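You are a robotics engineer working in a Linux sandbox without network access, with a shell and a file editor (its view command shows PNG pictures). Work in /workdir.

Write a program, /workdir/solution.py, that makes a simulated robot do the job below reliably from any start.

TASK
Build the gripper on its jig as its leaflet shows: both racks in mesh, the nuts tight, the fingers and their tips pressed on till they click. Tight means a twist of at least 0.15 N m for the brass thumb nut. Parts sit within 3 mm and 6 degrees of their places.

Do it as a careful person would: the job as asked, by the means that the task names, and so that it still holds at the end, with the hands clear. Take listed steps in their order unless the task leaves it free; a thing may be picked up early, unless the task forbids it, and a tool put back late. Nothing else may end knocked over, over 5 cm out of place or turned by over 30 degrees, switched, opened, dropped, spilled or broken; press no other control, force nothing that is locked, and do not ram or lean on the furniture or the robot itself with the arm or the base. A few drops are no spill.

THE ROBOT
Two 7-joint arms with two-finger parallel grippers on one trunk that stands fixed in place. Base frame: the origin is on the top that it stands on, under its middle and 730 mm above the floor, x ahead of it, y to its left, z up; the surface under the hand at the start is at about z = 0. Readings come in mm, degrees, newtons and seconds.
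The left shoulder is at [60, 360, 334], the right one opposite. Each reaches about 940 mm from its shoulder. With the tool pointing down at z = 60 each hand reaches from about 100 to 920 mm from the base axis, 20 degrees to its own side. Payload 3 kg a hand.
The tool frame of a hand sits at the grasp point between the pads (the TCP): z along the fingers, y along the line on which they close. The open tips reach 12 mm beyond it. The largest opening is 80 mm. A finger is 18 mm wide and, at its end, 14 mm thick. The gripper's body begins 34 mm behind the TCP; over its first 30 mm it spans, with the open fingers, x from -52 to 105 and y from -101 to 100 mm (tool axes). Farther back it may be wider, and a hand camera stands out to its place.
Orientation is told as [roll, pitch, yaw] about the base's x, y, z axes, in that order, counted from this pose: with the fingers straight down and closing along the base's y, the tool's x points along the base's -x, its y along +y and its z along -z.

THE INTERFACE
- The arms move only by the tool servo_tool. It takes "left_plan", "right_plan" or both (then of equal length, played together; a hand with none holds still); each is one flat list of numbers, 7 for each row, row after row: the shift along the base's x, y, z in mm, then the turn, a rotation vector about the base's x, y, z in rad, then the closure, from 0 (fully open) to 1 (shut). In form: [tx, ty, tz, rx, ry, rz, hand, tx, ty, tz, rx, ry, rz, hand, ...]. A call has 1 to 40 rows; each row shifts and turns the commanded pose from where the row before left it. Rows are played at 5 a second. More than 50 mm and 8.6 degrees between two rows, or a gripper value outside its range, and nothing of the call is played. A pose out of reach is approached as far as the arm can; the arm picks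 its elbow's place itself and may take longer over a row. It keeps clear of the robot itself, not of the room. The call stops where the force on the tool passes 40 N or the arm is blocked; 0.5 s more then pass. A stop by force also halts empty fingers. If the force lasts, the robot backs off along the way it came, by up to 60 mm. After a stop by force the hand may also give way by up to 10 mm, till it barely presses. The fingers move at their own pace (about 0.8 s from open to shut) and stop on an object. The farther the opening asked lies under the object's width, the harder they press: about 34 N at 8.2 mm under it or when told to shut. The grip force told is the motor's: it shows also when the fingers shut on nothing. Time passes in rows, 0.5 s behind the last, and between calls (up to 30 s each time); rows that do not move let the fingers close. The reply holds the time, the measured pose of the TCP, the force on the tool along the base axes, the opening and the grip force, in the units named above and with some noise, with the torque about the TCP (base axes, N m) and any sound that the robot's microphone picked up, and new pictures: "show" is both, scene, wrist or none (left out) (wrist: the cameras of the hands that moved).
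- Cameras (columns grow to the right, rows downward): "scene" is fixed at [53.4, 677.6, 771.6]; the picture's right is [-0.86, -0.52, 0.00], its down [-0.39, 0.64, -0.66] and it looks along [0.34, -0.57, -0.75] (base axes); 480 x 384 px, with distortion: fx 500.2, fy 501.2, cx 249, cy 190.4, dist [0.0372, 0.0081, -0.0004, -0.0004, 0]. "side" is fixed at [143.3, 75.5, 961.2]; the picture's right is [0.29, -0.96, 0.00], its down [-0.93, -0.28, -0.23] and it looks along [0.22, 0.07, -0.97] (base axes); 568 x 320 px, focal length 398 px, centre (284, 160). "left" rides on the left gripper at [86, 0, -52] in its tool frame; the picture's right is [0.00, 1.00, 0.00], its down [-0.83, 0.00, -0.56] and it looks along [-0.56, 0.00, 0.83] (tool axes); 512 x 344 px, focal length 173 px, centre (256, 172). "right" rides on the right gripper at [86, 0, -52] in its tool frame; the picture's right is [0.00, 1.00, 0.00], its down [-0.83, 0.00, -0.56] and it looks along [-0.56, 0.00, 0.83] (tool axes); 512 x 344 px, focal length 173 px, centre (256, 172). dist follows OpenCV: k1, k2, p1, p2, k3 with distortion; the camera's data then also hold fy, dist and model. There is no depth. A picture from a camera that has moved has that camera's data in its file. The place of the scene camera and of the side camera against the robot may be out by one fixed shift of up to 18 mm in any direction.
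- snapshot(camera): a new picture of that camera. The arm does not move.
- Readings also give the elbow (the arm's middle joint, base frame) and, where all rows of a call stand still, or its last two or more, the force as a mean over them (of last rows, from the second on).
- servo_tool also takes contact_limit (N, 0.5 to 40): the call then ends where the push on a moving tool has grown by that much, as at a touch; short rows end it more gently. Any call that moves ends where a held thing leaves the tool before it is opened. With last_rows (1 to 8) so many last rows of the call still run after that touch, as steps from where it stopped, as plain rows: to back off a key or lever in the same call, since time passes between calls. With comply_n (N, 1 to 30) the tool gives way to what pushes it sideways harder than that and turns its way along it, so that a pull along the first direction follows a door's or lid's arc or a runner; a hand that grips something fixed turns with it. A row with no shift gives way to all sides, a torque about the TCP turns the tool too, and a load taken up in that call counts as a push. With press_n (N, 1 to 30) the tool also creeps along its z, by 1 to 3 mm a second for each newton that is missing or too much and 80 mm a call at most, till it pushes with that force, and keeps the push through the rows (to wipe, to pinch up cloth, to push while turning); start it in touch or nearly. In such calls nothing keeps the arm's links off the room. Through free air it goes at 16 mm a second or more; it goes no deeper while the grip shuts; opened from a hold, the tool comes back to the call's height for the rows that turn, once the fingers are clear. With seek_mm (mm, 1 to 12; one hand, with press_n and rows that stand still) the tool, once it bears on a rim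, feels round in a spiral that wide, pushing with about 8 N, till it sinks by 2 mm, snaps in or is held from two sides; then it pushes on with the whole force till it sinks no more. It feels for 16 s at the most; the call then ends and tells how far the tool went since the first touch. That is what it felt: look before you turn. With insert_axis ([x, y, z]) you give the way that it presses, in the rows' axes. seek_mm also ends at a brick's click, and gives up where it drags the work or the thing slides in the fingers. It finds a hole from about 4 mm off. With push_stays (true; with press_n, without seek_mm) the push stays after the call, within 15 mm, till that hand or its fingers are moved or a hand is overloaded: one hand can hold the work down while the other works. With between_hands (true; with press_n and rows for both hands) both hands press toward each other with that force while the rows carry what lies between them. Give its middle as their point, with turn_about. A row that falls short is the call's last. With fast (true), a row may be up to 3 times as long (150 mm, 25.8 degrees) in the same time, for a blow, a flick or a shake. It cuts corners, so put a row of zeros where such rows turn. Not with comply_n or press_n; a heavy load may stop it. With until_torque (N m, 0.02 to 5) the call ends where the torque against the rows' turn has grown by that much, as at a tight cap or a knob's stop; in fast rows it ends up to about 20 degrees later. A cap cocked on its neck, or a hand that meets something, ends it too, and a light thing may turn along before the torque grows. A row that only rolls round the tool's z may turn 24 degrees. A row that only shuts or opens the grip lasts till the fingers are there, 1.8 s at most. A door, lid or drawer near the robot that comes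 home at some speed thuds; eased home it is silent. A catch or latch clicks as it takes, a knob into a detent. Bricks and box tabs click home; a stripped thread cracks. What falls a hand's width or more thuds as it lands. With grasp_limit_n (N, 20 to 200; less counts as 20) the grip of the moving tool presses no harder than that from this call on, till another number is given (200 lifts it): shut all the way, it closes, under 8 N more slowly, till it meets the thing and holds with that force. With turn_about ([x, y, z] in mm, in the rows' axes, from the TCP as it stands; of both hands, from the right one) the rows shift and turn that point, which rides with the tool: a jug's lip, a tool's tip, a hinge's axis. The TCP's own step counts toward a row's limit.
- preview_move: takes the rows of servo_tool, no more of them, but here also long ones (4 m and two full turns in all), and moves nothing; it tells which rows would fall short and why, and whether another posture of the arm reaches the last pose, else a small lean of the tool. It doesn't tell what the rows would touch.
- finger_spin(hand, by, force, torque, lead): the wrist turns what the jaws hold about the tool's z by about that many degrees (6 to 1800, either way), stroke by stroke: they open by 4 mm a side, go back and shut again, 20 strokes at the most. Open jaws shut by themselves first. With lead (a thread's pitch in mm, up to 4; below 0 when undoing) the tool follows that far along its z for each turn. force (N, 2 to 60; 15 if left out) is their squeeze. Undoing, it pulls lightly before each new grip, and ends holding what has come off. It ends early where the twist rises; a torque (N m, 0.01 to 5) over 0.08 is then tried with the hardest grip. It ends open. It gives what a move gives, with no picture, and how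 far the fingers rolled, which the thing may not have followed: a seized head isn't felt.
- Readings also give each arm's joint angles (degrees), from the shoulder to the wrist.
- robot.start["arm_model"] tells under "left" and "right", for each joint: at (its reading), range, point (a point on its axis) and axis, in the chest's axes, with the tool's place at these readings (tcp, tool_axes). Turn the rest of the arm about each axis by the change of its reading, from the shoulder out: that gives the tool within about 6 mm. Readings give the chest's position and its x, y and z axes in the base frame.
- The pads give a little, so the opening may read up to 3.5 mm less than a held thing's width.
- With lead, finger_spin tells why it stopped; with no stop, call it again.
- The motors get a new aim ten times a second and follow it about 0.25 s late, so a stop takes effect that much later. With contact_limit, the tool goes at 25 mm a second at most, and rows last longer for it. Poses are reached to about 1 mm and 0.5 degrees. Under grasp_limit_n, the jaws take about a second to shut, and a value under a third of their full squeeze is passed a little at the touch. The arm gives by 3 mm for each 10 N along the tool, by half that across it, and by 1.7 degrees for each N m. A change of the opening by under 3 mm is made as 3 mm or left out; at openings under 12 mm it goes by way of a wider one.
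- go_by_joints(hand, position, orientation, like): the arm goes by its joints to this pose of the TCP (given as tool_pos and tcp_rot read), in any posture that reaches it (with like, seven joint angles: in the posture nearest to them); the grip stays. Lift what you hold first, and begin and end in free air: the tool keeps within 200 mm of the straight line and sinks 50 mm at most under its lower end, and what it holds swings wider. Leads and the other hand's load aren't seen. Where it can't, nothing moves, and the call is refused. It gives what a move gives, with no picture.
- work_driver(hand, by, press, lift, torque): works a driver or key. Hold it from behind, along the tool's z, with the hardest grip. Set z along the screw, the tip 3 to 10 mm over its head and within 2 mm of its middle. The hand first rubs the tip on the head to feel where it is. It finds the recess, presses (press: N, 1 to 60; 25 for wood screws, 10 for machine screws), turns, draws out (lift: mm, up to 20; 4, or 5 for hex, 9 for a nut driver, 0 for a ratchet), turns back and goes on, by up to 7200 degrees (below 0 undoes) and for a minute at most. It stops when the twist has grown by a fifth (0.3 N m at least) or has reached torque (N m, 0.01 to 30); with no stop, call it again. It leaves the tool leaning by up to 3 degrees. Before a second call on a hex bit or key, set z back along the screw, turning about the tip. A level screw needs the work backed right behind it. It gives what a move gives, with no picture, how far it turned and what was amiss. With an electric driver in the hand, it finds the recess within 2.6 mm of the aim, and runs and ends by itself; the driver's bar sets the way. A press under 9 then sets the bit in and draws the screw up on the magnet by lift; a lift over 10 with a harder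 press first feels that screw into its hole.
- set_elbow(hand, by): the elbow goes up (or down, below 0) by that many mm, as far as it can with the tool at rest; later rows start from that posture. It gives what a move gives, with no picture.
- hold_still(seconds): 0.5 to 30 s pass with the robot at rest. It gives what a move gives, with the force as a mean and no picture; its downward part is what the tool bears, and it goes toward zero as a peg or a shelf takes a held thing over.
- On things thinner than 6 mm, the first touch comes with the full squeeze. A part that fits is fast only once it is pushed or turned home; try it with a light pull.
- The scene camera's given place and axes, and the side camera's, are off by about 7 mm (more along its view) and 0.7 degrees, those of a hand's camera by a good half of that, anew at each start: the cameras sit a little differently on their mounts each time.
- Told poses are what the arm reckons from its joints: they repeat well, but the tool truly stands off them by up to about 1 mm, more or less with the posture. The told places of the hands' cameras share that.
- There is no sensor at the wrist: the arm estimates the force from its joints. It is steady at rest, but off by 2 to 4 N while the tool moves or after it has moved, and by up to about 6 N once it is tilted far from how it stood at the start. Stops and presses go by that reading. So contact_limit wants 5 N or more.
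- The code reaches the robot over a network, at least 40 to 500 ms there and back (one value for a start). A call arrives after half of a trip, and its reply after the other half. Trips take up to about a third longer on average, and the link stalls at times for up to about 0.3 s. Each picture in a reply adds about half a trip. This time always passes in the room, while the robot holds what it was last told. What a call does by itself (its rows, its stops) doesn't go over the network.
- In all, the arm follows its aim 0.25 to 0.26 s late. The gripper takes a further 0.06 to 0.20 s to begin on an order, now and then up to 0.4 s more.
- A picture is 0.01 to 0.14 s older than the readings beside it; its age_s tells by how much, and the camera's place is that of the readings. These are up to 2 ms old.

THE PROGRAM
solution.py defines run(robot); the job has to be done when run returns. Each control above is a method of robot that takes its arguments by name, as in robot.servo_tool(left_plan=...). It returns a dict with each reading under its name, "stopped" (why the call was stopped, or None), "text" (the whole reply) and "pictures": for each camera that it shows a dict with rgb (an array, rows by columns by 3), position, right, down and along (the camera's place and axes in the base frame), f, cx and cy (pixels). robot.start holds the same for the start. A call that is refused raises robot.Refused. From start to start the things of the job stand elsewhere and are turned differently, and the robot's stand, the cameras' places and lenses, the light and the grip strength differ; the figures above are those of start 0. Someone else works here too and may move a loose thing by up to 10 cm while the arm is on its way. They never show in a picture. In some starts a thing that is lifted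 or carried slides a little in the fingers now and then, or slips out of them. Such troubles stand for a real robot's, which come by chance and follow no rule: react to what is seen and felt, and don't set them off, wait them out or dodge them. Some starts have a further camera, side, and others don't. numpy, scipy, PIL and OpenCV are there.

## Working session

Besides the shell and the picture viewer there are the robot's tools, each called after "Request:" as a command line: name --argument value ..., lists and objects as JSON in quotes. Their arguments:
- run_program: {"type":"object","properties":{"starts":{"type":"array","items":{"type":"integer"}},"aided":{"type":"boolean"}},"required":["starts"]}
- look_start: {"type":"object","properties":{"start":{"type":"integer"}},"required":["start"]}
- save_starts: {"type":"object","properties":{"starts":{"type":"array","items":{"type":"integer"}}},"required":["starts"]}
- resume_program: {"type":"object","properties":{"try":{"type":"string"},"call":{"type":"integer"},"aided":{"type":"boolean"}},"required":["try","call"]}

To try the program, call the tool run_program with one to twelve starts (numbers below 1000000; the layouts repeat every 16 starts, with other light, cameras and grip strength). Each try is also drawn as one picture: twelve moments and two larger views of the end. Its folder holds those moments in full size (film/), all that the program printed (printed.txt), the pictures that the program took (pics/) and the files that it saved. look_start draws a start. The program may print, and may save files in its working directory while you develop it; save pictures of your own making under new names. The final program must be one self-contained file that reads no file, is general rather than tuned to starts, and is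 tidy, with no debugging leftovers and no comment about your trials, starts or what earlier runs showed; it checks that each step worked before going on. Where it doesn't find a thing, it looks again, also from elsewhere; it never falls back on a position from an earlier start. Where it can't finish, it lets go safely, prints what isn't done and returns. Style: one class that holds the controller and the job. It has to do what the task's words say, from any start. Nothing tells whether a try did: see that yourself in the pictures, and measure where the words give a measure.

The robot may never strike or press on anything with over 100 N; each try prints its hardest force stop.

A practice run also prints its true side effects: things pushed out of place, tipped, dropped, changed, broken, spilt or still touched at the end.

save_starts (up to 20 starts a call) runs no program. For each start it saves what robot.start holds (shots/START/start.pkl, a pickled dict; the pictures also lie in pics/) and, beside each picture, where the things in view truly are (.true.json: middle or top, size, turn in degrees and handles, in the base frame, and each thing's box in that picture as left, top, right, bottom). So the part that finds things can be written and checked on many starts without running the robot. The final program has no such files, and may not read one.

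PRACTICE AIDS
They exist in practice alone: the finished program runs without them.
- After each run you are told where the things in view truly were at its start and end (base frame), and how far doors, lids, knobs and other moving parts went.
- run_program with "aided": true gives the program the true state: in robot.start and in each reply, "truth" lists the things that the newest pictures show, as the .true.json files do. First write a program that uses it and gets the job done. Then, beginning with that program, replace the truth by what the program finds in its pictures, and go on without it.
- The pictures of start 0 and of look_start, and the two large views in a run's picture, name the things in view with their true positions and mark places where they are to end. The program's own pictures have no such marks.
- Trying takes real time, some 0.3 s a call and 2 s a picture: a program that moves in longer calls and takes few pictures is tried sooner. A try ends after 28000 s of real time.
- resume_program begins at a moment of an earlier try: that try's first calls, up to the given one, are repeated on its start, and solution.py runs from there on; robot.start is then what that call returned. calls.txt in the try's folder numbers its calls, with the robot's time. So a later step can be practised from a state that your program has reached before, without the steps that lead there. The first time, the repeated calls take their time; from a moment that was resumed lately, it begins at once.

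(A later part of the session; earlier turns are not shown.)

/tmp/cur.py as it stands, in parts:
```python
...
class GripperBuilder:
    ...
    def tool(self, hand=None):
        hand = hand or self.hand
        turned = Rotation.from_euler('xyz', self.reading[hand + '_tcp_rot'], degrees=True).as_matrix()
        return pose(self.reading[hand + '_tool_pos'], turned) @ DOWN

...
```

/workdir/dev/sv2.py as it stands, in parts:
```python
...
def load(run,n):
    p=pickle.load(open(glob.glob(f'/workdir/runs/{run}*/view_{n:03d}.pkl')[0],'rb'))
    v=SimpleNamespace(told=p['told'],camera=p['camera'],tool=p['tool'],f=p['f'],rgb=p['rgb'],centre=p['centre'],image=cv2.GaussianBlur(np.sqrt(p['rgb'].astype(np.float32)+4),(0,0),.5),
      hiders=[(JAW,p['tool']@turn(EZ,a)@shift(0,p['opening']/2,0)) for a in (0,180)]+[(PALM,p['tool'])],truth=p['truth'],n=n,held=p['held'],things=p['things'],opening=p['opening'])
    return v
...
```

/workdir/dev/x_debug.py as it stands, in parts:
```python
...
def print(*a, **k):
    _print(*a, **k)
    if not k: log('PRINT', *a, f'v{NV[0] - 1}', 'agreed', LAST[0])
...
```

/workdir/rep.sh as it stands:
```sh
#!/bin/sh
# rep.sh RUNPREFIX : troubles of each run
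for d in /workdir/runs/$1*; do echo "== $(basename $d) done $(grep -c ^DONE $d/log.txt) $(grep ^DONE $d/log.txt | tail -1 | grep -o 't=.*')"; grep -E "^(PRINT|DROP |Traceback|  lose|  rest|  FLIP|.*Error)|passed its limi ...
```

```bash
cd /workdir/dev; cat d_arm.py x_debug.py x_drop.py; sed -n 225,236p f_job.py
```

```text
# ---------------------------------------------------------------- the arm

def make_arm(model, chest):
    axes = np.array(model['axis'], float)
    limits = np.radians(model['range'])
    return SimpleNamespace(at=np.radians(model['at']), low=limits[:, 0], high=limits[:, 1], axes=unit(axes),
                           points=np.array(model['point']) + chest,
                           tool=pose(np.array(model['tcp']) + chest, np.array(model['tool_axes']).T))


def forward(arm, joints):
    """For rows of joint angles: a point on each joint's axis, the axes, and the tool's pose."""
    chain = np.tile(np.eye(4), (len(joints), 1, 1))
    points, axes = np.zeros((2, len(joints), 7, 3))
    for i, (point, axis) in enumerate(zip(arm.points, arm.axes)):
        points[:, i], axes[:, i] = chain[:, :3, :3] @ point + chain[:, :3, 3], chain[:, :3, :3] @ axis
        angle = (joints[:, i] - arm.at[i])[:, None, None]
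        cross = np.cross(np.eye(3), axis)
        link = np.tile(np.eye(4), (len(joints), 1, 1))
        link[:, :3, :3] += np.sin(angle) * cross + (1 - np.cos(angle)) * (cross @ cross)
        link[:, :3, 3] = point - link[:, :3, :3] @ point
        chain = chain @ link
    return points, axes, chain @ arm.tool


def solve(arm, goals, joints, rounds=25):
    """Joint angles near the given ones that reach the goals, and whether they do."""
    joints, margin = np.array(joints, float), np.radians(4)
    for _ in range(rounds + 1):
        points, axes, tools = forward(arm, joints)
        twist = Rotation.from_matrix(goals[:, :3, :3] @ tools[:, :3, :3].transpose(0, 2, 1)).as_rotvec()
        error = np.c_[(goals[:, :3, 3] - tools[:, :3, 3]) / 300, twist]
        size = np.linalg.norm(error, axis=1, keepdims=True)
        if size.max() < 1e-3:
            break
        jacobian = np.concatenate([np.cross(axes, tools[:, None, :3, 3] - points) / 300, axes], axis=2)
        solver = jacobian @ np.linalg.inv(jacobian.transpose(0, 2, 1) @ jacobian + 2e-3 * np.eye(6))
        relax = -0.15 * joints * [0, 0, 1, 0, 0.3, 0, 0] * np.minimum(size * 10, 1)
        error = error * np.minimum(1, 0.5 / (size + 1e-9)) - np.einsum('nij,ni->nj', jacobian, relax)
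        joints = np.clip(joints + relax + np.einsum('nij,nj->ni', solver, error), arm.low + margin, arm.high - margin)
    return joints, size[:, 0] < 0.01


def postures(arm, goals):
    """The plain elbow-up posture for each goal, and whether it reaches it."""
    wrist = goals[:, :3, 3] - 200 * goals[:, :3, 2] - arm.points[0]
    joints = np.tile(np.radians([0, 15, 0, 120, 0, 45, 0]), (len(goals), 1))
    bearing, (x, y, z) = np.arctan2(wrist[:, 1], wrist[:, 0]), goals[:, :3, 2].T
    ahead, aside = x * np.cos(bearing) + y * np.sin(bearing), y * np.cos(bearing) - x * np.sin(bearing)
    joints[:, [0, 4]] = np.c_[bearing, np.arctan2(aside, np.maximum(-0.7 * (ahead + z), 0.15))] * np.sign(arm.axes[0, 2])
    _, axes, tools = forward(arm, joints)
    twist = Rotation.from_matrix(goals[:, :3, :3] @ tools[:, :3, :3].transpose(0, 2, 1)).as_quat()
    middle = (arm.low[6] + arm.high[6]) / 2
    spin = 2 * np.arctan2(np.sum(twist[:, :3] * axes[:, 6], axis=1), twist[:, 3])
    joints[:, 6] = np.clip((spin - middle + np.pi) % (2 * np.pi) - np.pi + middle, arm.low[6], arm.high[6])
    return solve(arm, goals, joints, 40)


def line(a, b, step=40.0, degrees=8.0):
    """Evenly spaced poses from a (left out) to b."""
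    change = difference(a, b)
    count = int(max(np.linalg.norm(change[:3]) / step, np.degrees(np.linalg.norm(change[3:])) / degrees) - 1e-6) + 1
    return [nudged(a, change * (i + 1) / count) for i in range(count)]


def raised(p, height):
    return shift(0, 0, height) @ p


def plan_rows(start, path, closure):
    return [float(x) for a, b in zip([start] + path, path) for x in (*difference(a, b), closure)]


def box_surface(low, high, spacing):
    """Points all over the faces of a box."""
    axes = [np.linspace(a, b, int((b - a) / spacing + 0.999) + 1) for a, b in zip(low, high)]
    points = np.stack(np.meshgrid(*axes), axis=-1).reshape(-1, 3)
    return points[(np.isclose(points, low) | np.isclose(points, high)).any(1)]


@lru_cache(maxsize=None)
def hand_points(*openings):
    """Points on the two fingers at each of the openings and on the rest of the hand, in tool axes."""
    finger = np.concatenate([box_surface(*corners, 5) + [0, opening / 2, 0] for corners in FINGER_BOXES for opening in openings])
    return np.concatenate([finger, finger * [1, -1, 1]] + [box_surface(*corners, 5 if i == 0 else 8) for i, corners in enumerate(HAND_BOXES)])


# ---------------------------------------------------------------- the bench as a map of heights

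def draw(heights, b, p, margin=0.0):
    """Raises the map to the top of the body, grown by the margin."""
    for planes, corners in b.pieces:
        corners = apply(p, corners)[:, :2]
        (i0, j0), (i1, j1) = (np.clip((end - MAP_CORNER) // CELL + more, 0, heights.shape).astype(int)
                              for end, more in ((corners.min(0) - 2 * margin, 0), (corners.max(0) + 2 * margin, 1)))
        normals = planes[:, :3] @ p[:3, :3].T
        normals[np.abs(normals[:, 2]) < 1e-6, 2] = 1e-6
        spots = MAP_CORNER + CELL * (np.moveaxis(np.mgrid[i0:i1, j0:j1], 0, -1) + 0.5)
        level = (margin - planes[:, 3] + normals @ p[:3, 3] - spots @ normals[:, :2].T) / normals[:, 2]
        top, bottom = level[..., normals[:, 2] > 0].min(-1), level[..., normals[:, 2] < 0].max(-1)
        heights[i0:i1, j0:j1] = np.maximum(heights[i0:i1, j0:j1], np.where(top >= bottom, top, 0))


def rolled(heights):
    """How high the middle of a ball as thick as the wrist has to keep over the map."""
    across = np.hypot(*np.mgrid[-7:8, -7:8]) * 5 * CELL
    ball = np.sqrt(np.maximum(WRIST_RADIUS ** 2 - across ** 2, 0))
    coarse = grey_dilation(widened(heights, 8)[2::5, 2::5], footprint=across < WRIST_RADIUS, structure=ball)
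    return np.kron(coarse, np.ones((5, 5), np.float32))


@lru_cache(maxsize=None)
def trunk_maps():
    heights = np.zeros(MAP_SIZE, np.float32)
    draw(heights, TRUNK, np.eye(4), 3)
    return heights, rolled(heights)


def make_relief(heights):
    """The map with the robot's trunk, as it is and widened, and for the wrist without the trunk, which the arm avoids."""
    bare = np.maximum(heights, trunk_maps()[0])
    return SimpleNamespace(bare=bare, tight=widened(bare, 4), wide=widened(bare, 10), wrist=rolled(heights))


def headroom(heights, points):
    cells = np.clip((points[..., :2] - MAP_CORNER) * (1 / CELL), 0, np.array(heights.shape) - 1).astype(np.int32)
    return points[..., 2] - heights[cells[..., 0], cells[..., 1]]


def clearance(heights, tools, points):
    """For each tool pose, how high the points that ride with it keep over the map."""
    return np.concatenate([headroom(heights, points @ some[:, :3, :3].transpose(0, 2, 1) + some[:, None, :3, 3]).min(1)
                           for some in np.array_split(tools, len(tools) // 200 + 1)])


def wrist_clearance(heights, arm, joints):
    points, axes, tools = forward(arm, joints)
    axes *= np.sign(arm.axes[0, 2])
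    middle, aside = points[:, 5], 75 * axes[:, 5]
    balls = [tools[:, :3, 3] - depth * tools[:, :3, 2] for depth in (150, 215)] + [middle, middle + aside]
    balls += [middle - back * axes[:, 4] + share * aside for back, share in ((70, 0.9), (140, 0.6), (210, 0.2), (290, 0))]
    return headroom(heights, np.stack(balls, axis=1)).min(1)


def strain(joints):
    """How awkward each posture is: 0 when easy, 1 or more when the arm may not get there."""
    _, shoulder, swing, elbow, _, wrist, spin = np.degrees(joints).T
    return np.max([0 * elbow, (elbow - 150) / 19, (55 - elbow) / 30, (20 - wrist) / 42, (wrist - 120) / 50,
                   (np.abs(spin + 45) - 130) / 27, (np.abs(swing) - 30) / 50, (shoulder - 75) / 20], axis=0)


def upper_hull(values):
    """The lowest row of values, bent only downward, that lies nowhere under the given ones."""
    count = len(values)
    corners = np.r_[np.c_[np.arange(count), values], [[0, values.min() - 1], [count - 1, values.min() - 1]]]
    kept = np.union1d(ConvexHull(corners).vertices, [0, count - 1])
    kept = kept[kept < count]
    return np.interp(np.arange(count), kept, values[kept])


def lowest(poses, points):
    """For each pose, the height of the lowest of the points that ride with it."""
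    return (poses[..., 2, :3] @ points[ConvexHull(points).vertices].T).min(-1) + poses[..., 2, 3]


def crowding(relief, tools, opening, floor):
    """For each tool pose: 0 with plenty of room round the hand, more with little, inf if it would touch anything."""
    points, result = hand_points(opening), np.full(len(tools), np.inf)
    some = np.flatnonzero((tools[:, 2, 2] < -0.15) & (np.abs(tools[:, 2, 1]) < 0.3))
    some = some[lowest(tools[some], points) > floor + SKIM]
    for sparse in (points[::23], points):
        some = some[clearance(relief.bare, tools[some], sparse) > 0.3]
    result[some] = sum(0.7 * (clearance(heights, tools[some], points[::3]) < 0.3) for heights in (relief.tight, relief.wide))
    return result


def awkwardness(arm, relief, tools, lift):
    """For each tool pose: how hard the arm finds it, there and `lift` mm higher; inf if it can't get there."""
    if not len(tools):
        return np.zeros(0)
    joints, reached = postures(arm, tools)
    above, also = solve(arm, raised(tools, lift), joints, 8)
    worst, room = np.maximum(strain(joints), strain(above)), wrist_clearance(relief.wrist, arm, joints)
    costs = 1.5 * worst ** 2 + ramp(room, 25, 0) + 1.2 * (wrist_clearance(trunk_maps()[1], arm, joints) < 0)
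    return np.where(reached & also & (worst < 1) & (room > 0), costs, np.inf)


def lean_of(tools):
    return np.degrees(np.arccos(np.clip(-tools[..., 2, 2], -1, 1)))


# ================= DEBUG (development only)
import pickle, time, traceback
np.set_printoptions(precision=1, suppress=True, linewidth=200)
LOG = open('log.txt', 'w')
CENTRE = {'motor': ('gear motor', (0, 0, 31.5)), 'housing': ('motor housing', (0, 0, 17.5)), 'guide': ('rack guide', (0, 0, 7)), 'pinion': ('brass pinion', (0, 0, 12)), 'cover': ('slotted cover', (0, 0, 3)), 'rack': ('toothed rack', (0, 0, 16)), 'nut': ('brass thumb nut', (0, 0, 8)), 'finger': ('gripper finger', (0, -8.8, 31)), 'tip': ('rubber fingertip', (0, 0, 11))}
def log(*a): print(*a, file=LOG, flush=True)
def d6(d): return np.r_[d[:3], np.degrees(d[3:])]
import re
def terse(text):
    lines = [l for l in text.split('\n') if l and not l.startswith(('left_', 'right_', 'chest', 'clock', 'Pictures', 'pictures', 'left joints', 'right joints', 'stops so far', '  left', '  right', 'truth'))]
    t = re.sub(r"(left|right) joints allow a turn[^\]]*\]|stops so far: \d+, the hardest at \d+ N|; the commanded[^\n]*", '', ' '.join(lines))
    return t.replace('the force on the tool changed by as much as was asked', 'touch').replace(' (left hand)', '').replace(' (right hand)', '').strip()
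class Spy:
    def __init__(s, robot): s.r, s.start, s.Refused, s.n, s.truth, s.B = robot, robot.start, robot.Refused, 0, None, None
    def __getattr__(s, name):
        def call(**k):
            s.n += 1
            r = getattr(s.r, name)(**k)
            if r.get('truth'): s.truth = r['truth']
            opts = {a: b for a, b in k.items() if 'plan' not in a and a not in ('insert_axis', 'hand', 'contact_limit')}
            extra = terse(r['text'])
            if name == 'preview_move':
                if 'fall short' in r['text']: log(f'   #{s.n} preview', r['text'][:110].replace('\n', ' '))
            elif name != 'snapshot' and (opts or extra) and not (extra.endswith('touch') and not opts):
                h = s.B.hand
                log(f'   #{s.n}', *opts.values(), 'z', r[h + '_tool_pos'][2], 'F', r[h + '_ft_force'], 'w', r[h + '_gripper_width'], '|', extra[:300])
            return r
        return call
G = GripperBuilder
def wrap(name, after):
    f = getattr(G, name)
    def g(self, *a, **k):
        before = {'held': self.held.pose.copy() if self.held else None, 'jig': self.built['jig'].pose.copy() if self.built else None, 'p': [getattr(x, 'pose', None) for x in a if isinstance(x, SimpleNamespace)]}
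        r = f(self, *a, **k); after(self, r, before, *a, **k); return r
    setattr(G, name, g)
def vs_truth(B, kind, p):
    T = [t for t in B.robot.truth or [] if t['name'] == CENTRE[kind.name][0]]
    if not T or p is None: return ''
    c = apply(p, CENTRE[kind.name][1]); t = min(T, key=lambda t: np.linalg.norm(c - t['centre']))
    return f"est-true {c - t['centre']} yaw {np.degrees(np.arctan2(p[1, 0], p[0, 0])):.1f}/{t['yaw']} tilt {np.degrees(np.arccos(p[2, 2].clip(-1, 1))):.1f}/{t['tilt']}"
NV = [0]
def dump(B, v, *_):
    v.n = NV[0]; NV[0] += 1
    pickle.dump({'rgb': v.rgb, 'told': v.told, 'camera': v.camera, 'tool': v.tool, 'f': v.f, 'centre': v.centre, 'opening': B.opening(), 'truth': B.robot.truth, 'hand': B.hand,
                 'things': [(getattr(getattr(t, 'kind', None), 'name', 'jig'), t.pose, t in B.built.values() if False else any(t is u for u in B.built.values())) for t in [*B.built.values(), *B.loose] if t.pose is not None],
                 'held': (B.held.part.kind.name, B.held.pose) if B.held else None}, open(f'view_{v.n:03d}.pkl', 'wb'))
wrap('look', dump)
_fit_pose = fit_pose
LAST = [0, 0]
def fit_pose(*a, **k):
    r = _fit_pose(*a, **k); LAST[:] = round(float(r[1]), 2), LAST[0]; return r
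_fit_seated = fit_seated
def fit_seated(*a):
    r = _fit_seated(*a); LAST[0] = round(float(r[1]), 2); return r
wrap('calibrate', lambda B, r, b: log('calibrate', B.hand, d6(difference(np.eye(4), B.mounts[B.hand])), 'jig', d6(difference(turn(EZ, 90), B.built['jig'].pose))))
wrap('survey', lambda B, r, b: log('survey missing', [p.kind.name for p in B.loose if p.pose is None], f'#{B.robot.n}'))
wrap('refit', lambda B, r, b, part, views: log('  refit', part.kind.name, f'v{views[-1].n}', d6(difference(b['p'][0], part.pose)), LAST[0], vs_truth(B, part.kind, part.pose)))
wrap('study', lambda B, r, b, part: b['p'][0] is not part.pose and log('  study', part.kind.name, f'v{NV[0] - 1}', vs_truth(B, part.kind, part.pose)))
wrap('take', lambda B, r, b, part, plan: r and log('  take', r, plan.hand, 'ROUGH' * plan.rough, 'lean', lean_of(B.tool()).round(), 'w', B.opening(), 'spot', [p[:2, 3].round() for p in plan.spots[:1]], f'#{B.robot.n}'))
wrap('refit_held', lambda B, r, b, view: log('  held', f'v{view.n}', d6(difference(b['held'], B.held.pose)), LAST[1], LAST[0], vs_truth(B, B.held.part.kind, view.tool @ B.held.pose)))
wrap('refit_assembly', lambda B, r, b, views, seat=None, newest=None: seat and log('  assembly', d6(difference(B.jig_as_seen[B.hand], B.built['jig'].pose)), *(['seat', d6(difference(B.built['jig'].pose @ inverse(b['jig']) @ b['p'][0], seat.pose))] if seat is not B.built['jig'] else []), LAST[0]))
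wrap('sink', lambda B, r, b, place, *a: log('    sink', a, r, 'at', d6(difference(np.eye(4), inverse(place) @ B.tool() @ B.held.pose))))
wrap('push', lambda B, r, b, place, *a, **k: log('    push', a, 'at', d6(difference(np.eye(4), inverse(place) @ B.tool() @ B.held.pose))))
wrap('sits', lambda B, r, b, part, seat, offset: log('  confirm', r, f'v{NV[0] - 1}', part.pose is not None and d6(difference(seat.pose @ offset, part.pose)), LAST[0], vs_truth(B, part.kind, part.pose)))
wrap('work_on', lambda B, r, b, name, *a: r and log('DONE', name, f"#{B.robot.n} t={B.reading['clock']} cpu={time.process_time():.0f}"))
wrap('find_again', lambda B, r, b: log('find_again missing', [p.kind.name for p in B.loose if p.pose is None], f'v{NV[0] - 1} #{B.robot.n}'))
wrap('tell_rest', lambda B, r, b, part: log('  rest', part.kind.name, part.pose[:3, 3].round(), part.pose[2, :3].round(2), vs_truth(B, part.kind, part.pose)))
wrap('approach', lambda B, r, b, *a: r and lean_of(B.tool()) < 25 and abs(B.reading[B.hand + '_joint angles'][4]) > 90 and log('  FLIPPED', B.reading[B.hand + '_joint angles']))
wrap('lose', lambda B, r, b, part, point: log('  lose', part.kind.name, point.round(), 'from jig', (point - B.built['jig'].pose[:3, 3])[:2].round()))
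wrap('set_down', lambda B, r, b, *a: log('  set_down', B.tool()[:3, 3].round(), f'#{B.robot.n}'))
wrap('tighten', lambda B, r, b, *a: log('  tighten', r, f'#{B.robot.n}'))
wrap('centre_jaws', lambda B, r, b: log('centre', r, f'v{NV[0] - 1} #{B.robot.n}', [(d6(difference(np.eye(4), inverse(B.places()[n]) @ B.built[n].pose)), vs_truth(B, B.built[n].kind, B.built[n].pose)) for n in ('first rack', 'second rack')]))
_print = print
def print(*a, **k):
    _print(*a, **k)
    if not k: log('PRINT', *a, f'v{NV[0] - 1}', 'agreed', LAST[0])
_shade = face_shade
def face_shade(*a):
    r = _shade(*a); log('    shade', r); return r
def run(robot):
    spy = Spy(robot); spy.B = B = G(spy)
    try: B.build()
    except Exception: log(traceback.format_exc()); print(traceback.format_exc()[-500:])
import random
_travel = G.travel
DROPS = {}
def travel(self, goal, onward=(), opening=None):
    if not DROPS:
        random.seed(int(abs(self.robot.start['left_tool_pos'][0] * 10 + self.robot.start['pictures']['left']['rgb'].sum()) % 9973))
        DROPS.update({k: 1 for k in random.sample(['motor', 'pinion', 'rack', 'nut', 'finger', 'tip', 'guide', 'cover', 'pinion', 'rack', 'nut', 'tip'], 4)}); log('DROPS', DROPS)
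    if self.held and DROPS.get(self.held.part.kind.name) and np.linalg.norm(goal[:2, 3] - self.aim[:2, 3]) > 60:
        for corners in self.routes(goal, self.riders()):
            if self.in_reach(corners):
                DROPS[self.held.part.kind.name] = 0
                path = [p for a, b in zip([self.aim] + corners, corners[:-1]) for p in line(a, b, 30, 7)]
                far = [i for i, p in enumerate(path) if np.linalg.norm(p[:2, 3] - self.built['jig'].pose[:2, 3]) > 100]
                if not far: DROPS[self.held.part.kind.name] = 1; break
                self.play(path[:random.choice(far) + 1])
                log('DROP', self.held.part.kind.name, self.aim[:3, 3], 'jig', self.built['jig'].pose[:2, 3]); self.set_opening(self.held.width + 12); self.set_opening(0)
                break
    return _travel(self, goal, onward, opening)
G.travel = travel
    def release(self):
        """Lets go of the held part where it is, and lifts the hand off it."""
        held, self.held = self.held, None
        held.part.pose = self.tool() @ held.pose
        self.set_opening(held.width + RELEASE)
        self.move(raised(self.aim, 30), 10)

    def set_down(self, spots=()):
        """Sets the held part down on the bench, at one of the spots if the arm gets there."""
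        part, grip, source = self.held.part, inverse(self.held.pose), self.held.source
        for place in chain(spots, self.places_for_held()):
            tool = eased(part.kind, place[None], grip[None])[0, 0]
```

```bash
cd /workdir; ls runs | tail -14; N=30 W=150 ./rep.sh 028
```

```text
023_start51
024_start51
024_start52
024_start53
024_start54
025_start51
026_start52
027_start54
028_start55
028_start56
028_start57
028_start58
028_start59
028_start60
== 028_start55 done 1 t=154.7 cpu=25
 the housing has slid in the fingers. v31 0.89
 lose housing [350. 176. 178.] from jig [3. 1.]
 no housing was found. v51 0.09
 no housing was found. v59 0.04
 no housing was found. v67 0.1
 no housing was found. v75 0.08
 no housing was found. v83 0.03
 no housing was found. v91 0.08
 no housing was found. v99 0.06
 no housing was found. v107 0.05
 no housing was found. v115 0.07
 no housing was found. v123 0.06
 no housing was found. v131 0.06
 no housing was found. v139 0.08
 no housing was found. v147 0.05
PRINT Not done: the housing isn't fitted; the guide isn't fitted; the pinion isn't fitted; the first rack isn't fitted; the second rack isn't fitted; 
== 028_start56 done 13 t=1843.4 cpu=143
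PRINT The gripper is built. v136 0.61
== 028_start57 done 13 t=1902.4 cpu=142
 lose housing [414. 491. 99.] from jig [ 17. 167.]
 the housing slipped out of the fingers. v27 0.93
 rest housing [499. 487. 23.] [-1. -0. -0.] est-true [-0.1 0.5 -1.1] yaw 49.5/-122.0 tilt 90.0/90
 lose housing [485. 498. 37.] from jig [ 88. 173.]
 the housing slipped out of the fingers. v37 0.84
 rest housing [447. 529. -0.] [0. 0. 1.] est-true [-23.6 21.5 -62.7] yaw 138.4/142.0 tilt 0.0/126
 lose rack [451. 452. -0.] from jig [ 55. 127.]
 a rack is not where it was. v46 0.11
 rest rack [472. 439. -0.] [0. 0. 1.] est-true [-0.6 0.4 -0.2] yaw 154.6/155.0 tilt 0.0/0
 lose guide [258. 558. 70.] from jig [-139. 233.]
 the guide slipped out of the fingers. v62 0.85
 #286 z 89.9 F [-1.8, 1.4, -0.7] w 79.7 | stopped in row 25: the force on the tool passed its limit at 86 N (the readings are from after the stop)
 the arm was stopped on its way. v67 0.18
 lose finger [337. 496. 60.] from jig [-60. 171.]
 the finger slipped out of the fingers. v120 0.9
 rest finger [298. 421. 12.] [-1. 0. -0.2] est-true [-0.1 0.2 -0.4] yaw -96.8/83.0 tilt 101.9/103
PRINT The gripper is built. v179 0.51
== 028_start58 done 6 t=461.9 cpu=43
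 the cover has slid in the fingers. v65 0.19
 the cover has slid in the fingers. v72 0.18
 the cover has slid in the fingers. v79 0.19
 the cover has slid in the fingers. v86 0.17
 the cover has slid in the fingers. v93 0.29
 the cover has slid in the fingers. v100 0.23
 the cover has slid in the fingers. v107 0.12
 the cover has slid in the fingers. v114 0.18
 the cover has slid in the fingers. v121 0.27
 the cover has slid in the fingers. v128 0.23
 the cover has slid in the fingers. v135 0.28
 lose cover [396. 125. 74.] from jig [-0. -0.]
 the cover doesn't sit in its place. v144 0.28
 no cover was found. v164 0.09
 no cover was found. v172 0.1
 no cover was found. v180 0.26
PRINT Not done: the cover isn't fitted; the first nut isn't fitted; the second nut isn't fitted; the first finger isn't fitted; the second finger isn'
== 028_start59 done 13 t=1594.3 cpu=130
 lose housing [445. 362. -1.] from jig [ 98. 288.]
 a housing is not where it was. v26 0.0
 rest housing [350. 370. -0.] [0. 0. 1.] est-true [-0. -0.5 -0.9] yaw 98.5/98.0 tilt 0.0/0
 take True 0 ROUGH lean 30.0 w 15.4 spot [] #865
 lose finger [ 209. -114. 12.] from jig [-139. -189.]
 rest finger [223. -92. 12.] [-1. 0. -0.2] est-true [ 0.9 -0.3 -0.9] yaw -81.1/99.0 tilt 101.9/103
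 the arm was stopped on its way. v126 0.81
 the fingers met something over the tip. v128 0.76
 the arm was stopped on its way. v130 0.8
 the arm was stopped on its way. v132 0.81
PRINT The gripper is built. v140 0.6
== 028_start60 done 12 t=1466.8 cpu=102
 lose tip [251. 26. -2.] from jig [-96. -49.]
 rest tip [261. 41. 7.] [-1. 0. 0.] est-true [-0.3 0. -1.3] yaw -121.1/-174.0 tilt 90.0/90
 lose tip [251. 26. -2.] from jig [-95. -51.]
 no way to take a tip. v135 0.39
 rest tip [239. 39. 7.] [-1. 0. 0.] est-true [-0.1 -0.1 -1. ] yaw 27.6/-174.0 tilt 90.0/90
 the tip has slid in the fingers. v230 0.51
PRINT Not done: the second tip isn't fitted. v254 0.51
```

```bash
cd /workdir; d=runs/028_start57; sed -n 1,110p $d/log.txt | cut -c1-210
```

```text
calibrate left [-0.2  0.6 -2.9 -0.5  0.2 -0. ] jig [397.6 324.9  -1.4   0.1   0.   -0.1]
survey missing [] #44
calibrate right [ 2.5 -1.4 -3.1  0.3 -0.2  0.4] jig [397.5 324.6  -1.3   0.1  -0.    0.1]
  refit motor v21 [ 0.  -0.2 -0.4 -0.  -0.   0. ] 0.81 est-true [ 0.3 -0.2 -1.5] yaw 15.0/98.0 tilt 0.0/0
  take True 1  lean 0.0 w 24.1 spot [] #82
  held v23 [-0.   0.6  0.  -0.2 -0.1  0.1] 0.62 0.38 est-true [ 0.6 -0.2 -1.1] yaw 180.0/68.0 tilt 0.5/0
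  assembly [-0.3  0.   0.2 -0.1 -0.  -0.1] 0.85
    sink (11, 3) False at [ 0.2  3.5 11.2  0.4 -0.3  0. ]
  held v24 [ 0.  -0.2  0.1  0.2 -0.  -0.1] 0.49 0.37 est-true [ 0.3 -0.6 -0.5] yaw -179.9/68.0 tilt 0.4/0
  assembly [-0.5  0.   0.1  0.   0.  -0.1] 0.82
    sink (3, 1.2) False at [-0.4  0.3  3.   0.1  0.1  0.1]
    sink (3, 2.5) False at [-0.4  0.3  3.1  0.1  0.1  0.1]
    sink (-3.5, 1.2) True at [-0.5  0.1  0.5  0.1  0.1  0.1]
  assembly [-0.7 -0.2 -0.  -0.  -0.  -0.1] 0.83
  confirm True v25 [ 0.1  0.  -0.   0.   0.   0. ] 0.62 est-true [-0.1 -0.7 -1.9] yaw 90.1/68.0 tilt 0.1/0
DONE motor #99 t=160.6 cpu=26
  refit housing v27 [-0.7 -0.3 -0.1  0.  -0.   0.1] 0.93 est-true [-0.1 -0.1 -0.9] yaw 178.2/-2.0 tilt 0.0/0
  take True 0  lean 8.0 w 47.5 spot [] #115
   #117 z 98.7 F [-0.4, 0.0, 0.8] w 14.8 | stopped in row 7: the held thing left the tool
  lose housing [414. 491.  99.] from jig [ 17. 167.]
PRINT Trying again: the housing slipped out of the fingers. v27 agreed 0.93
  rest housing [499. 487.  23.] [-1. -0. -0.] est-true [-0.1  0.5 -1.1] yaw 49.5/-122.0 tilt 90.0/90
find_again missing [] v35 #143
  refit housing v37 [ 0.1  0.5 -0.3  0.   0.  -0.1] 0.84 est-true [ 0.   1.1 -1.4] yaw 76.8/-122.0 tilt 90.0/90
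   #158 z 37.4 F [-2.0, 0.3, -1.6] w 18.2 | stopped in row 5: the held thing left the tool
  lose housing [485. 498.  37.] from jig [ 88. 173.]
PRINT Trying again: the housing slipped out of the fingers. v37 agreed 0.84
  rest housing [447. 529.  -0.] [0. 0. 1.] est-true [-23.6  21.5 -62.7] yaw 138.4/142.0 tilt 0.0/126
find_again missing [] v45 #185
  lose rack [451. 452.  -0.] from jig [ 55. 127.]
PRINT Trying again: a rack is not where it was. v46 agreed 0.11
  rest rack [472. 439.  -0.] [0. 0. 1.] est-true [-0.6  0.4 -0.2] yaw 154.6/155.0 tilt 0.0/0
find_again missing [] v54 #215
  refit housing v56 [-0.5 -0.   0.5 -0.   0.   0.2] 0.93 est-true [-24.1  21.4 -62.3] yaw 138.6/142.0 tilt 0.0/126
  take True 0  lean 8.0 w 47.5 spot [] #230
  held v58 [-0.1 -0.6  0.1 -0.3 -0.1  0.3] 0.86 0.59 est-true [-0.7 -0.5  0.1] yaw -90.2/90.0 tilt 0.5/180
  assembly [ 0.1  0.2  0.1  0.1 -0.  -0.2] 0.91
    sink (69.5, 3) False at [-2.5 -0.5 69.7  0.2  0.2  0. ]
  held v59 [-0.  -0.1  0.1 -0.2 -0.   0.2] 0.86 0.24 est-true [-0.9 -0.2 -0. ] yaw -90.4/90.0 tilt 0.7/180
  assembly [ 0.2  0.2  0.   0.1 -0.1  0. ] 0.93
    sink (61.5, 1.2) True at [ 0.3  0.1 65.9 -0.1 -0.2 -0.4]
   #246 8 3 z 63.9 F [-1.0, 0.9, 0.9] w 47.5 | the left tool went since the first touch: [-1.5, 0.2, -0.6] stopped in row 10: it sank and bears again, or is held from two sides
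    push (8,) at [-0.5 -2.   1.  -0.   0.1 -0.4]
  assembly [ 0.3 -0.   0.2  0.  -0.  -0. ] 0.88
  confirm True v60 [-0.6  0.6  0.1 -0.   0.1  0.2] 0.9 est-true [ 1.2 -0.6 -1.6] yaw 90.1/90.0 tilt 0.1/180
DONE housing #249 t=424.6 cpu=46
  refit guide v62 [-1.  -0.8 -0.2 -0.  -0.  -0. ] 0.85 est-true [-1.1 -0.7 -0.6] yaw 113.6/114.0 tilt 0.0/0
  take True 0  lean 53.0 w 46.5 spot [array([437., 543.])] #265
   #267 z 69.9 F [-0.3, 0.1, -0.9] w 5.3 | stopped in row 6: the held thing left the tool
  lose guide [258. 558.  70.] from jig [-139.  233.]
PRINT Trying again: the guide slipped out of the fingers. v62 agreed 0.85
   #286 z 89.9 F [-1.8, 1.4, -0.7] w 79.7 | stopped in row 25: the force on the tool passed its limit at 86 N (the readings are from after the stop)
PRINT Trying again: the arm was stopped on its way. v67 agreed 0.18
  refit guide v69 [-0.3  0.  -0.1 -0.  -0.  -0.1] 0.88 est-true [-1.1 -0.6 -0.6] yaw 101.3/101.0 tilt 0.0/0
  take True 0  lean 45.0 w 46.5 spot [array([437., 543.])] #303
  set_down [449. 564.  48.] #310
  refit guide v71 [-0.3  0.2 -0.5 -0.  -0.   0.1] 0.85 est-true [-0.6  0.7 -0.5] yaw 60.1/60.0 tilt 0.0/0
  take True 0  lean 22.0 w 46.5 spot [] #324
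  held v73 [-0.9 -0.4 -0.2  0.  -0.2 -0. ] 0.54 0.54 est-true [ 0.6 -0.1  2.6] yaw 90.1/-90.0 tilt 0.3/4
  assembly [ 0.   0.   0.4 -0.2 -0.5  0. ] 0.82
    sink (34.5, 3) False at [ 0.4  0.6 34.5 -0.1  0.1  0.1]
  held v74 [-0.3 -0.1  0.1  0.  -0.1  0.1] 0.49 0.49 est-true [-0.1  0.1  2.4] yaw 90.0/-90.0 tilt 0.6/4
  assembly [ 0.1 -0.2  0.7 -0.2 -0.4 -0.1] 0.87
    sink (26.5, 1.2) False at [-0.3  0.4 26.9 -0.1  0.3  0.2]
    sink (3, 2.5) False at [ 0.1 -0.2  4.6 -0.  -0.1  0.2]
    sink (-3.5, 1.2) True at [-0.4 -0.2  0.7  0.3 -0.2  0.2]
  assembly [-0.  -0.5  0.2 -0.1  0.1 -0.1] 0.87
  confirm True v75 [ 0.4 -0.4  0.1  0.  -0.   0.1] 0.84 est-true [ 0.  -1.  -1.1] yaw 89.9/-90.0 tilt 0.1/0
DONE guide #344 t=571.5 cpu=63
  refit pinion v76 [ 0.3 -0.4  0.   0.  -0.   0. ] 0.84 est-true [ 0.5 -0.  -0.2] yaw 21.0/20.0 tilt 0.0/0
  study pinion v76 est-true [ 0.5 -0.  -0.2] yaw 19.9/20.0 tilt 0.0/0
  refit pinion v78 [-0.5  0.4 -0.4  0.  -0.   0. ] 0.79 est-true [ 0.   0.4 -0.6] yaw 19.9/20.0 tilt 0.0/0
  take True 0  lean 15.0 w 13.1 spot [] #363
  held v80 [-0.2 -0.5 -0.3  0.  -0.  -0. ] 0.83 0.43 est-true [ 0.  -0.2 -0.1] yaw 161.8/18.0 tilt 0.6/1
  assembly [ 0.1  0.2  0.7 -0.1  0.1 -0. ] seat [-0.2 -0.1 -0.   0.  -0.  -0. ] 0.61
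    sink (22.5, 3) False at [ 1.  -0.4 23.  -0.5  0.  -0.2]
  held v81 [ 0.1 -0.1  0.1 -0.  -0.   0. ] 0.8 0.38 est-true [ 0.7 -0.5 -0.7] yaw 161.7/18.0 tilt 0.6/1
  assembly [-0.1  0.1  0.8 -0.   0.2  0. ] seat [-0.   0.1 -0.  -0.  -0.   0. ] 0.5
    sink (14.5, 1.2) False at [ 0.4 -0.7 14.7  0.3 -0.  -0.1]
    sink (3, 2.5) False at [ 0.3 -0.7  2.8  0.3 -0.  -0.1]
    sink (-3.5, 1.2) True at [-0.  -0.5  0.3  0.2  0.  -0.1]
  assembly [ 0.1  0.   1.  -0.   0.1 -0. ] seat [-0.1 -0.  -0.   0.  -0.  -0. ] 0.25
  confirm True v82 [ 0.4  0.7  0.  -0.  -0.   0. ] 0.77 est-true [ 0.9 -0.5 -0.4] yaw 89.9/18.0 tilt 0.2/0
DONE pinion #383 t=622.6 cpu=67
  refit rack v84 [ 0.6 -0.5 -0.3  0.  -0.  -0.2] 0.57 est-true [ 0.2 -1.  -0.6] yaw -153.8/-154.0 tilt 0.0/0
  take True 1  lean 0.0 w 12.0 spot [] #402
  held v86 [-0.6 -0.8 -0.5  0.1 -0.1  0.1] 0.59 0.18 est-true [ -60.2 -130.3  108.4] yaw 89.8/155.0 tilt 0.2/0
  assembly [-0.3  0.   0.4 -0.1  0.3 -0. ] seat [ 0.  0.  0.  0. -0. -0.] 0.76
    sink (28.6, 3) False at [ 0.4 -0.3 27.8  0.2  0.1 -0.3]
  held v87 [-0.1  0.   0.   0.1 -0.1  0. ] 0.56 0.37 est-true [ -61.  -129.9   92.1] yaw 89.8/155.0 tilt 0.4/0
  assembly [-0.2 -0.1  0.4 -0.1  0.2 -0. ] seat [ 0. -0.  0.  0. -0.  0.] 0.76
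    sink (20.6, 1.2) False at [ 0.3  0.5 20.2  0.2  0.1  0.3]
    sink (3, 2.5) False at [0.3 0.2 2.6 0.2 0.1 0.3]
    sink (-3.5, 1.2) True at [ 0.6 -0.   0.8  0.2  0.1  0.3]
  assembly [ 0.  -0.1  0.8 -0.3  0.2  0.1] seat [ 0.1 -0.   0.   0.  -0.1  0.1] 0.8
  confirm True v88 [ 0.2  0.2  0.  -0.   0.   0. ] 0.51 est-true [ 0.1 -1.  -0.4] yaw 90.4/90.0 tilt 0.2/0
DONE first rack #422 t=679.7 cpu=69
  refit rack v90 [-0.3 -0.4  0.1 -0.   0.   0.1] 0.76 est-true [-0.9  0.  -0.1] yaw 154.7/155.0 tilt 0.0/0
  take True 0  lean 22.0 w 11.1 spot [] #442
  held v92 [ 0.7 -0.5  0.9 -0.3 -0.   0.3] 0.8 0.36 est-true [ 0.4 -0.6  0.3] yaw -90.0/-90.0 tilt 0.3/0
  assembly [ 0.   0.1  0.6 -0.3 -0.   0.3] seat [-0.   0.1  0.  -0.  -0.   0.1] 0.82
    sink (28.6, 3) False at [-1.9  0.1 28.7 -0.  -0.  -0.1]
  held v93 [-0.2 -0.3 -0.2 -0.1 -0.   0.1] 0.74 0.48 est-true [0.5 0.1 0.1] yaw -89.8/-90.0 tilt 0.2/0
  assembly [-0.   0.1  0.8 -0.2  0.1  0.2] seat [-0.   0.1  0.   0.  -0.1  0. ] 0.84
    sink (20.6, 1.2) False at [-0.3 -0.6 21.1 -0.1  0.4 -0.1]
    sink (3, 2.5) False at [-0.4 -0.5  2.3 -0.1  0.4 -0.1]
    sink (-3.5, 1.2) True at [-0.6 -0.   0.3 -0.1  0.4 -0.1]
  assembly [ 0.1  0.1  0.6 -0.2 -0.1  0.2] seat [-0.1 -0.   0.  -0.  -0.  -0.1] 0.82
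  confirm True v94 [ 0.1  0.6  0.   0.   0.1 -0. ] 0.83 est-true [ 0.4  0.1 -0.8] yaw -89.8/-90.0 tilt 0.2/0
DONE second rack #462 t=738.3 cpu=70
```

```bash
cd /workdir; d=runs/028_start57; ls $d | grep -v view_; sed -n 262,290p $d/calls.txt | cut -c1-220; cat dev/sv2.py; cat dev/s6.py; cat dev/mkres.py; cat dev/y2.py
```

```text
calls.txt
film
film.png
log.txt
pics
printed.txt
solution.py
262 447.7 s servo_tool
263 449.1 s servo_tool
264 450.6 s servo_tool
265 452.2 s servo_tool
266 452.4 s preview_move
267 454.3 s servo_tool
268 455.9 s servo_tool
269 456.1 s preview_move
270 456.6 s preview_move
271 461.1 s servo_tool
272 461.2 s snapshot
273 461.6 s preview_move
274 465.3 s servo_tool
275 465.4 s snapshot
276 465.9 s preview_move
277 468.8 s servo_tool
278 468.9 s snapshot
279 469.4 s preview_move
280 474.6 s servo_tool
281 474.8 s snapshot
282 478.1 s preview_move
283 480.1 s servo_tool
284 480.3 s snapshot
285 480.7 s preview_move
286 486.3 s servo_tool
287 487.9 s servo_tool
288 488.1 s preview_move
289 493.7 s preview_move
290 498.5 s servo_tool
# sv2.py RUN n[:half] ...   crops of dumped views round the TCP with the program's overlay
from lab import *
KB={'jig':JIG,'motor':MOTOR,'housing':HOUSING,'guide':GUIDE,'pinion':PINION,'rack':RACK,'cover':COVER,'nut':NUT,'finger':FINGER,'tip':TIP}
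def load(run,n):
    p=pickle.load(open(glob.glob(f'/workdir/runs/{run}*/view_{n:03d}.pkl')[0],'rb'))
    v=SimpleNamespace(told=p['told'],camera=p['camera'],tool=p['tool'],f=p['f'],rgb=p['rgb'],centre=p['centre'],image=cv2.GaussianBlur(np.sqrt(p['rgb'].astype(np.float32)+4),(0,0),.5),
      hiders=[(JAW,p['tool']@turn(EZ,a)@shift(0,p['opening']/2,0)) for a in (0,180)]+[(PALM,p['tool'])],truth=p['truth'],n=n,held=p['held'],things=p['things'],opening=p['opening'])
    return v
if __name__=='__main__':
  ims=[]; plain=os.environ.get('PLAIN')
  for a in sys.argv[2:]:
    n,*h=a.split(':'); v=load(sys.argv[1],int(n)); half=float(h[0]) if h else 60; dz=float(h[1]) if len(h)>1 else 25
    items=[] if plain else ([(KB[v.held[0]],v.tool@v.held[1])] if v.held else [])+[(KB[k],p) for k,p,b in v.things if k in os.environ.get("K","").split(",")]
    if half==0: im=cv2.resize(np.ascontiguousarray(v.rgb[...,::-1]),(500,336)); im=cv2.copyMakeBorder(im,82,82,0,0,0)
    else: im=overlay(v,items,apply(v.tool,(0,0,dz)),half,500)
    cv2.putText(im,str(n),(5,20),0,.7,(255,255,255),2); ims.append(im)
  cv2.imwrite('../v/a.png',grid(ims,3))
# s6.py RUNS: jaw refits offline against the truth
import subprocess; subprocess.run('cat a_geom.py b_parts.py c_vision.py c_search.py d_arm.py d_kinds.py e_motion.py f_job.py > /tmp/cur.py',shell=True)
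import sys,glob,pickle,os,time; sys.path.insert(0,'/tmp')
from cur import *
from sv2 import load,KB
np.set_printoptions(precision=1,suppress=True,linewidth=200)
B=GripperBuilder(SimpleNamespace(start=pickle.load(open('/workdir/shots/0/start.pkl','rb'))))
KINDS={k.name:k for _,k,_,_ in B.steps}
CENTRE = {'rack': ('toothed rack', (0, 0, 16)), 'finger': ('gripper finger', (0, -8.8, 31)), 'tip': ('rubber fingertip', (0, 0, 11)),'cover': ('slotted cover', (0, 0, 3))}
def err(v,k,p):
    c=apply(p,CENTRE[k][1]); T=[t for t in v.truth if t['name']==CENTRE[k][0]]
    if not T: return np.full(3,np.nan)
    t=min(T,key=lambda t:np.linalg.norm(c-t['centre'])); e=c-t['centre']
    return e if np.linalg.norm(e)<30 else np.full(3,np.nan)
def state(v):
    names=iter(s[0] for s in B.steps); B.built={}; B.loose=[]
    for k,p,b in v.things:
        t=SimpleNamespace(body=KB[k],pose=p,kind=KINDS.get(k))
        if k=='jig': B.built['jig']=t; B.jig_as_seen={'left':p}
        elif b: B.built[next(names)]=t
        else: B.loose.append(t)
if __name__=='__main__':
  R=[]
  for d in sorted(sum((glob.glob(f'/workdir/runs/{r}*') for r in sys.argv[1:]),[])):
    run=os.path.basename(d); N=len(glob.glob(d+'/view_*.pkl')); V=[]
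    for n in range(N):
        try: V.append(load(run,n))
        except Exception: V.append(None)
    n=0; count=0
    while n<N-3:
        vs=V[n:n+3]
        if all(v and v.held and v.held[0] in('tip','finger') for v in vs) and count<6:
            count+=1
            for v in vs: v.hiders.append((KB[v.held[0]],v.tool@v.held[1]))
            state(vs[0]); k=vs[0].held[0]; seatname=('second' if 'first '+k in B.built else 'first')+(' rack' if k=='finger' else ' finger')
            t0=time.time(); B.refit_assembly(vs[:2],B.built[seatname]); B.refit_assembly([vs[0],vs[2]],B.built[seatname]); t0=time.time()-t0
            sk=seatname.split()[1]; new=err(vs[2],sk,B.built[seatname].pose); held=err(vs[2],k,vs[2].tool@vs[2].held[1])
            nxt=V[n+3]; old=np.full(3,np.nan)
            state(vs[2]); old=err(vs[2],sk,B.built[seatname].pose)
            print(run,n+2,seatname,'old',old-held,'new',new-held,f'{t0:.1f}s'); R.append(np.r_[old-held,new-held]); n+=3
        else: n+=1
  R=np.array(R); print(np.sqrt(np.nanmean(R**2,0)).round(2).tolist(), np.nanmedian(abs(R),0).round(2).tolist())
# mkres.py RUN VIEW experiment.py : solution.py that restores the builder as it was at that view (its next step done if +) and runs experiment(B)
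import subprocess,zlib,base64
from t6 import *
from sv2 import load
run,n,exp=sys.argv[1],int(sys.argv[2].rstrip('+')),sys.argv[3]
d=glob.glob(f'/workdir/runs/{run}*')[0]; cache=d+'/ground.pkl'
P=[pickle.load(open(f'{d}/view_{i:03d}.pkl','rb')) for i in range(n+1)]
mounts={p['hand']:inverse(p['told'])@p['camera'] for p in P}
st=pickle.load(open(f"/workdir/shots/{int(d.split('start')[1])%16}/start.pkl",'rb'))
if not os.path.exists(cache):
    B=GripperBuilder(SimpleNamespace(start=st,Refused=Trouble)); vs=[load(run,i) for i in range(8)]
    for v in vs: v.camera=v.told@mounts['left']
    B.find_jig(vs); V=B.bench_volume(vs); B.find_parts(V,vs); B.map_bench(V,vs); pickle.dump((B.ground,B.mat),open(cache,'wb'))
ground,mat=pickle.load(open(cache,'rb'))
mounts={h:m for h,m in mounts.items() if not np.allclose(m,np.eye(4))}
start={k:st[k] for k in st if k not in('pictures','truth')}; start['pictures']={'left':{k:v for k,v in st['pictures']['left'].items() if k!='rgb'}}
state=dict(start=start,ground=ground,mat=mat,mounts=mounts,things=P[n]['things'],held=P[n]['held'],hand=P[n]['hand'],opening=P[n]['opening'],done=sys.argv[2].endswith('+'))
blob=base64.b64encode(zlib.compress(pickle.dumps(state))).decode()
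subprocess.run(['./build.sh','e_motion.py','f_job.py','x_debug.py'])
open('../solution.py','a').write(f"\nBLOB='{blob}'\n"+open('x_resume.py').read()+open(exp).read())
def experiment(B):
    B.survey = lambda: None
    B.make_room = lambda: True
    work = B.work_on
    B.work_on = lambda name, *a: name in B.built or work(name, *a)
    B.build()
```

```bash
cd /workdir/dev; python sv2.py 028_start57 63:0 64:0 65:0 66:0 67:0 68:0 >/dev/null; cat > u5.py <<'E'
from sv2 import *
import sys
np.set_printoptions(precision=1,suppress=True,linewidth=200)
for n in sys.argv[2:]:
    v=load(sys.argv[1],int(n)); print(n,'tool',v.tool[:3,3],'z',v.tool[:3,2].round(2).tolist(),'x',v.tool[:3,0].round(2).tolist())
    if os.environ.get('T'):
        for t in v.truth: print('   T',t['name'],t['centre'],t.get('yaw'),t.get('tilt'))
        for k,p,b in v.things: print('   E',k,p[:3,3],p[:3,2].round(1),b)
E
python u5.py 028_start57 63 64 65 66; T=1 python u5.py 028_start57 67
```

```text
63 tool [284.1 599.  180.6] z [-0.26, -0.22, -0.94] x [-0.72, -0.61, 0.34]
64 tool [343.9 439.2 121.2] z [-0.64, 0.11, -0.76] x [-0.75, 0.13, 0.64]
65 tool [343.1 668.2 164.9] z [-0.0, 0.0, -1.0] x [-0.98, 0.18, 0.0]
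66 tool [132.9 645.5  91.9] z [0.11, -0.63, -0.77] x [0.14, -0.76, 0.64]
67 tool [ 33.2 611.1  80.3] z [0.12, -0.63, -0.77] x [0.14, -0.76, 0.64]
   T gear motor [397.0, 325.0, 52.0] 68.0 0
   T motor housing [396.0, 326.0, 44.0] 90.0 180
   T rack guide [194.0, 508.0, 7.0] 101.0 0
   T brass pinion [511.0, 322.0, 12.0] 20.0 0
   T slotted cover [409.0, 110.0, 3.0] -67.0 0
   T toothed rack [473.0, 439.0, 16.0] 155.0 0
   T toothed rack [239.0, 130.0, 16.0] -154.0 0
   T brass thumb nut [212.0, 309.0, 8.0] -53.0 0
   T gripper finger [266.0, 511.0, 6.0] 71.0 103
   T rubber fingertip [354.0, 488.0, 8.0] 100.0 90
   T brass thumb nut [230.0, 351.0, 8.0] -165.0 0
   T gripper finger [303.0, 410.0, 6.0] 73.0 103
   T rubber fingertip [418.0, 213.0, 8.0] 25.0 90
   T ball post [343.0, -530.0, 30.0] -90.0 0
   T marker peg [291.0, -530.0, 28.0] -90.0 0
   T ball post [343.0, -580.0, 30.0] -90.0 0
   E jig [397.8 324.9  -1.2] [-0. -0.  1.] True
   E motor [397.9 324.9  18.8] [-0. -0.  1.] True
   E housing [397.2 325.5  24.9] [ 0. -0.  1.] True
   E guide [193.3 507.4  -0.5] [-0. -0.  1.] False
   E pinion [511.2 322.4  -0.2] [-0. -0.  1.] False
   E rack [238.6 129.5  -0.3] [0. 0. 1.] False
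   E rack [472.4 439.4  -0.2] [ 0. -0.  1.] False
   E cover [408.8 110.1  -0.3] [ 0. -0.  1.] False
   E nut [229.8 350.8  -0.2] [-0.  0.  1.] False
   E nut [212.1 308.8  -0.4] [-0. -0.  1.] False
   E finger [286.  384.2  11.6] [ 0.3  0.9 -0.2] False
   E finger [247.6 486.5  11.6] [ 0.3  0.9 -0.2] False
   E tip [407.4 208.8   7.3] [0.9 0.4 0. ] False
   E tip [356.3 477.9   7.3] [-0.2  1.  -0. ] False
```

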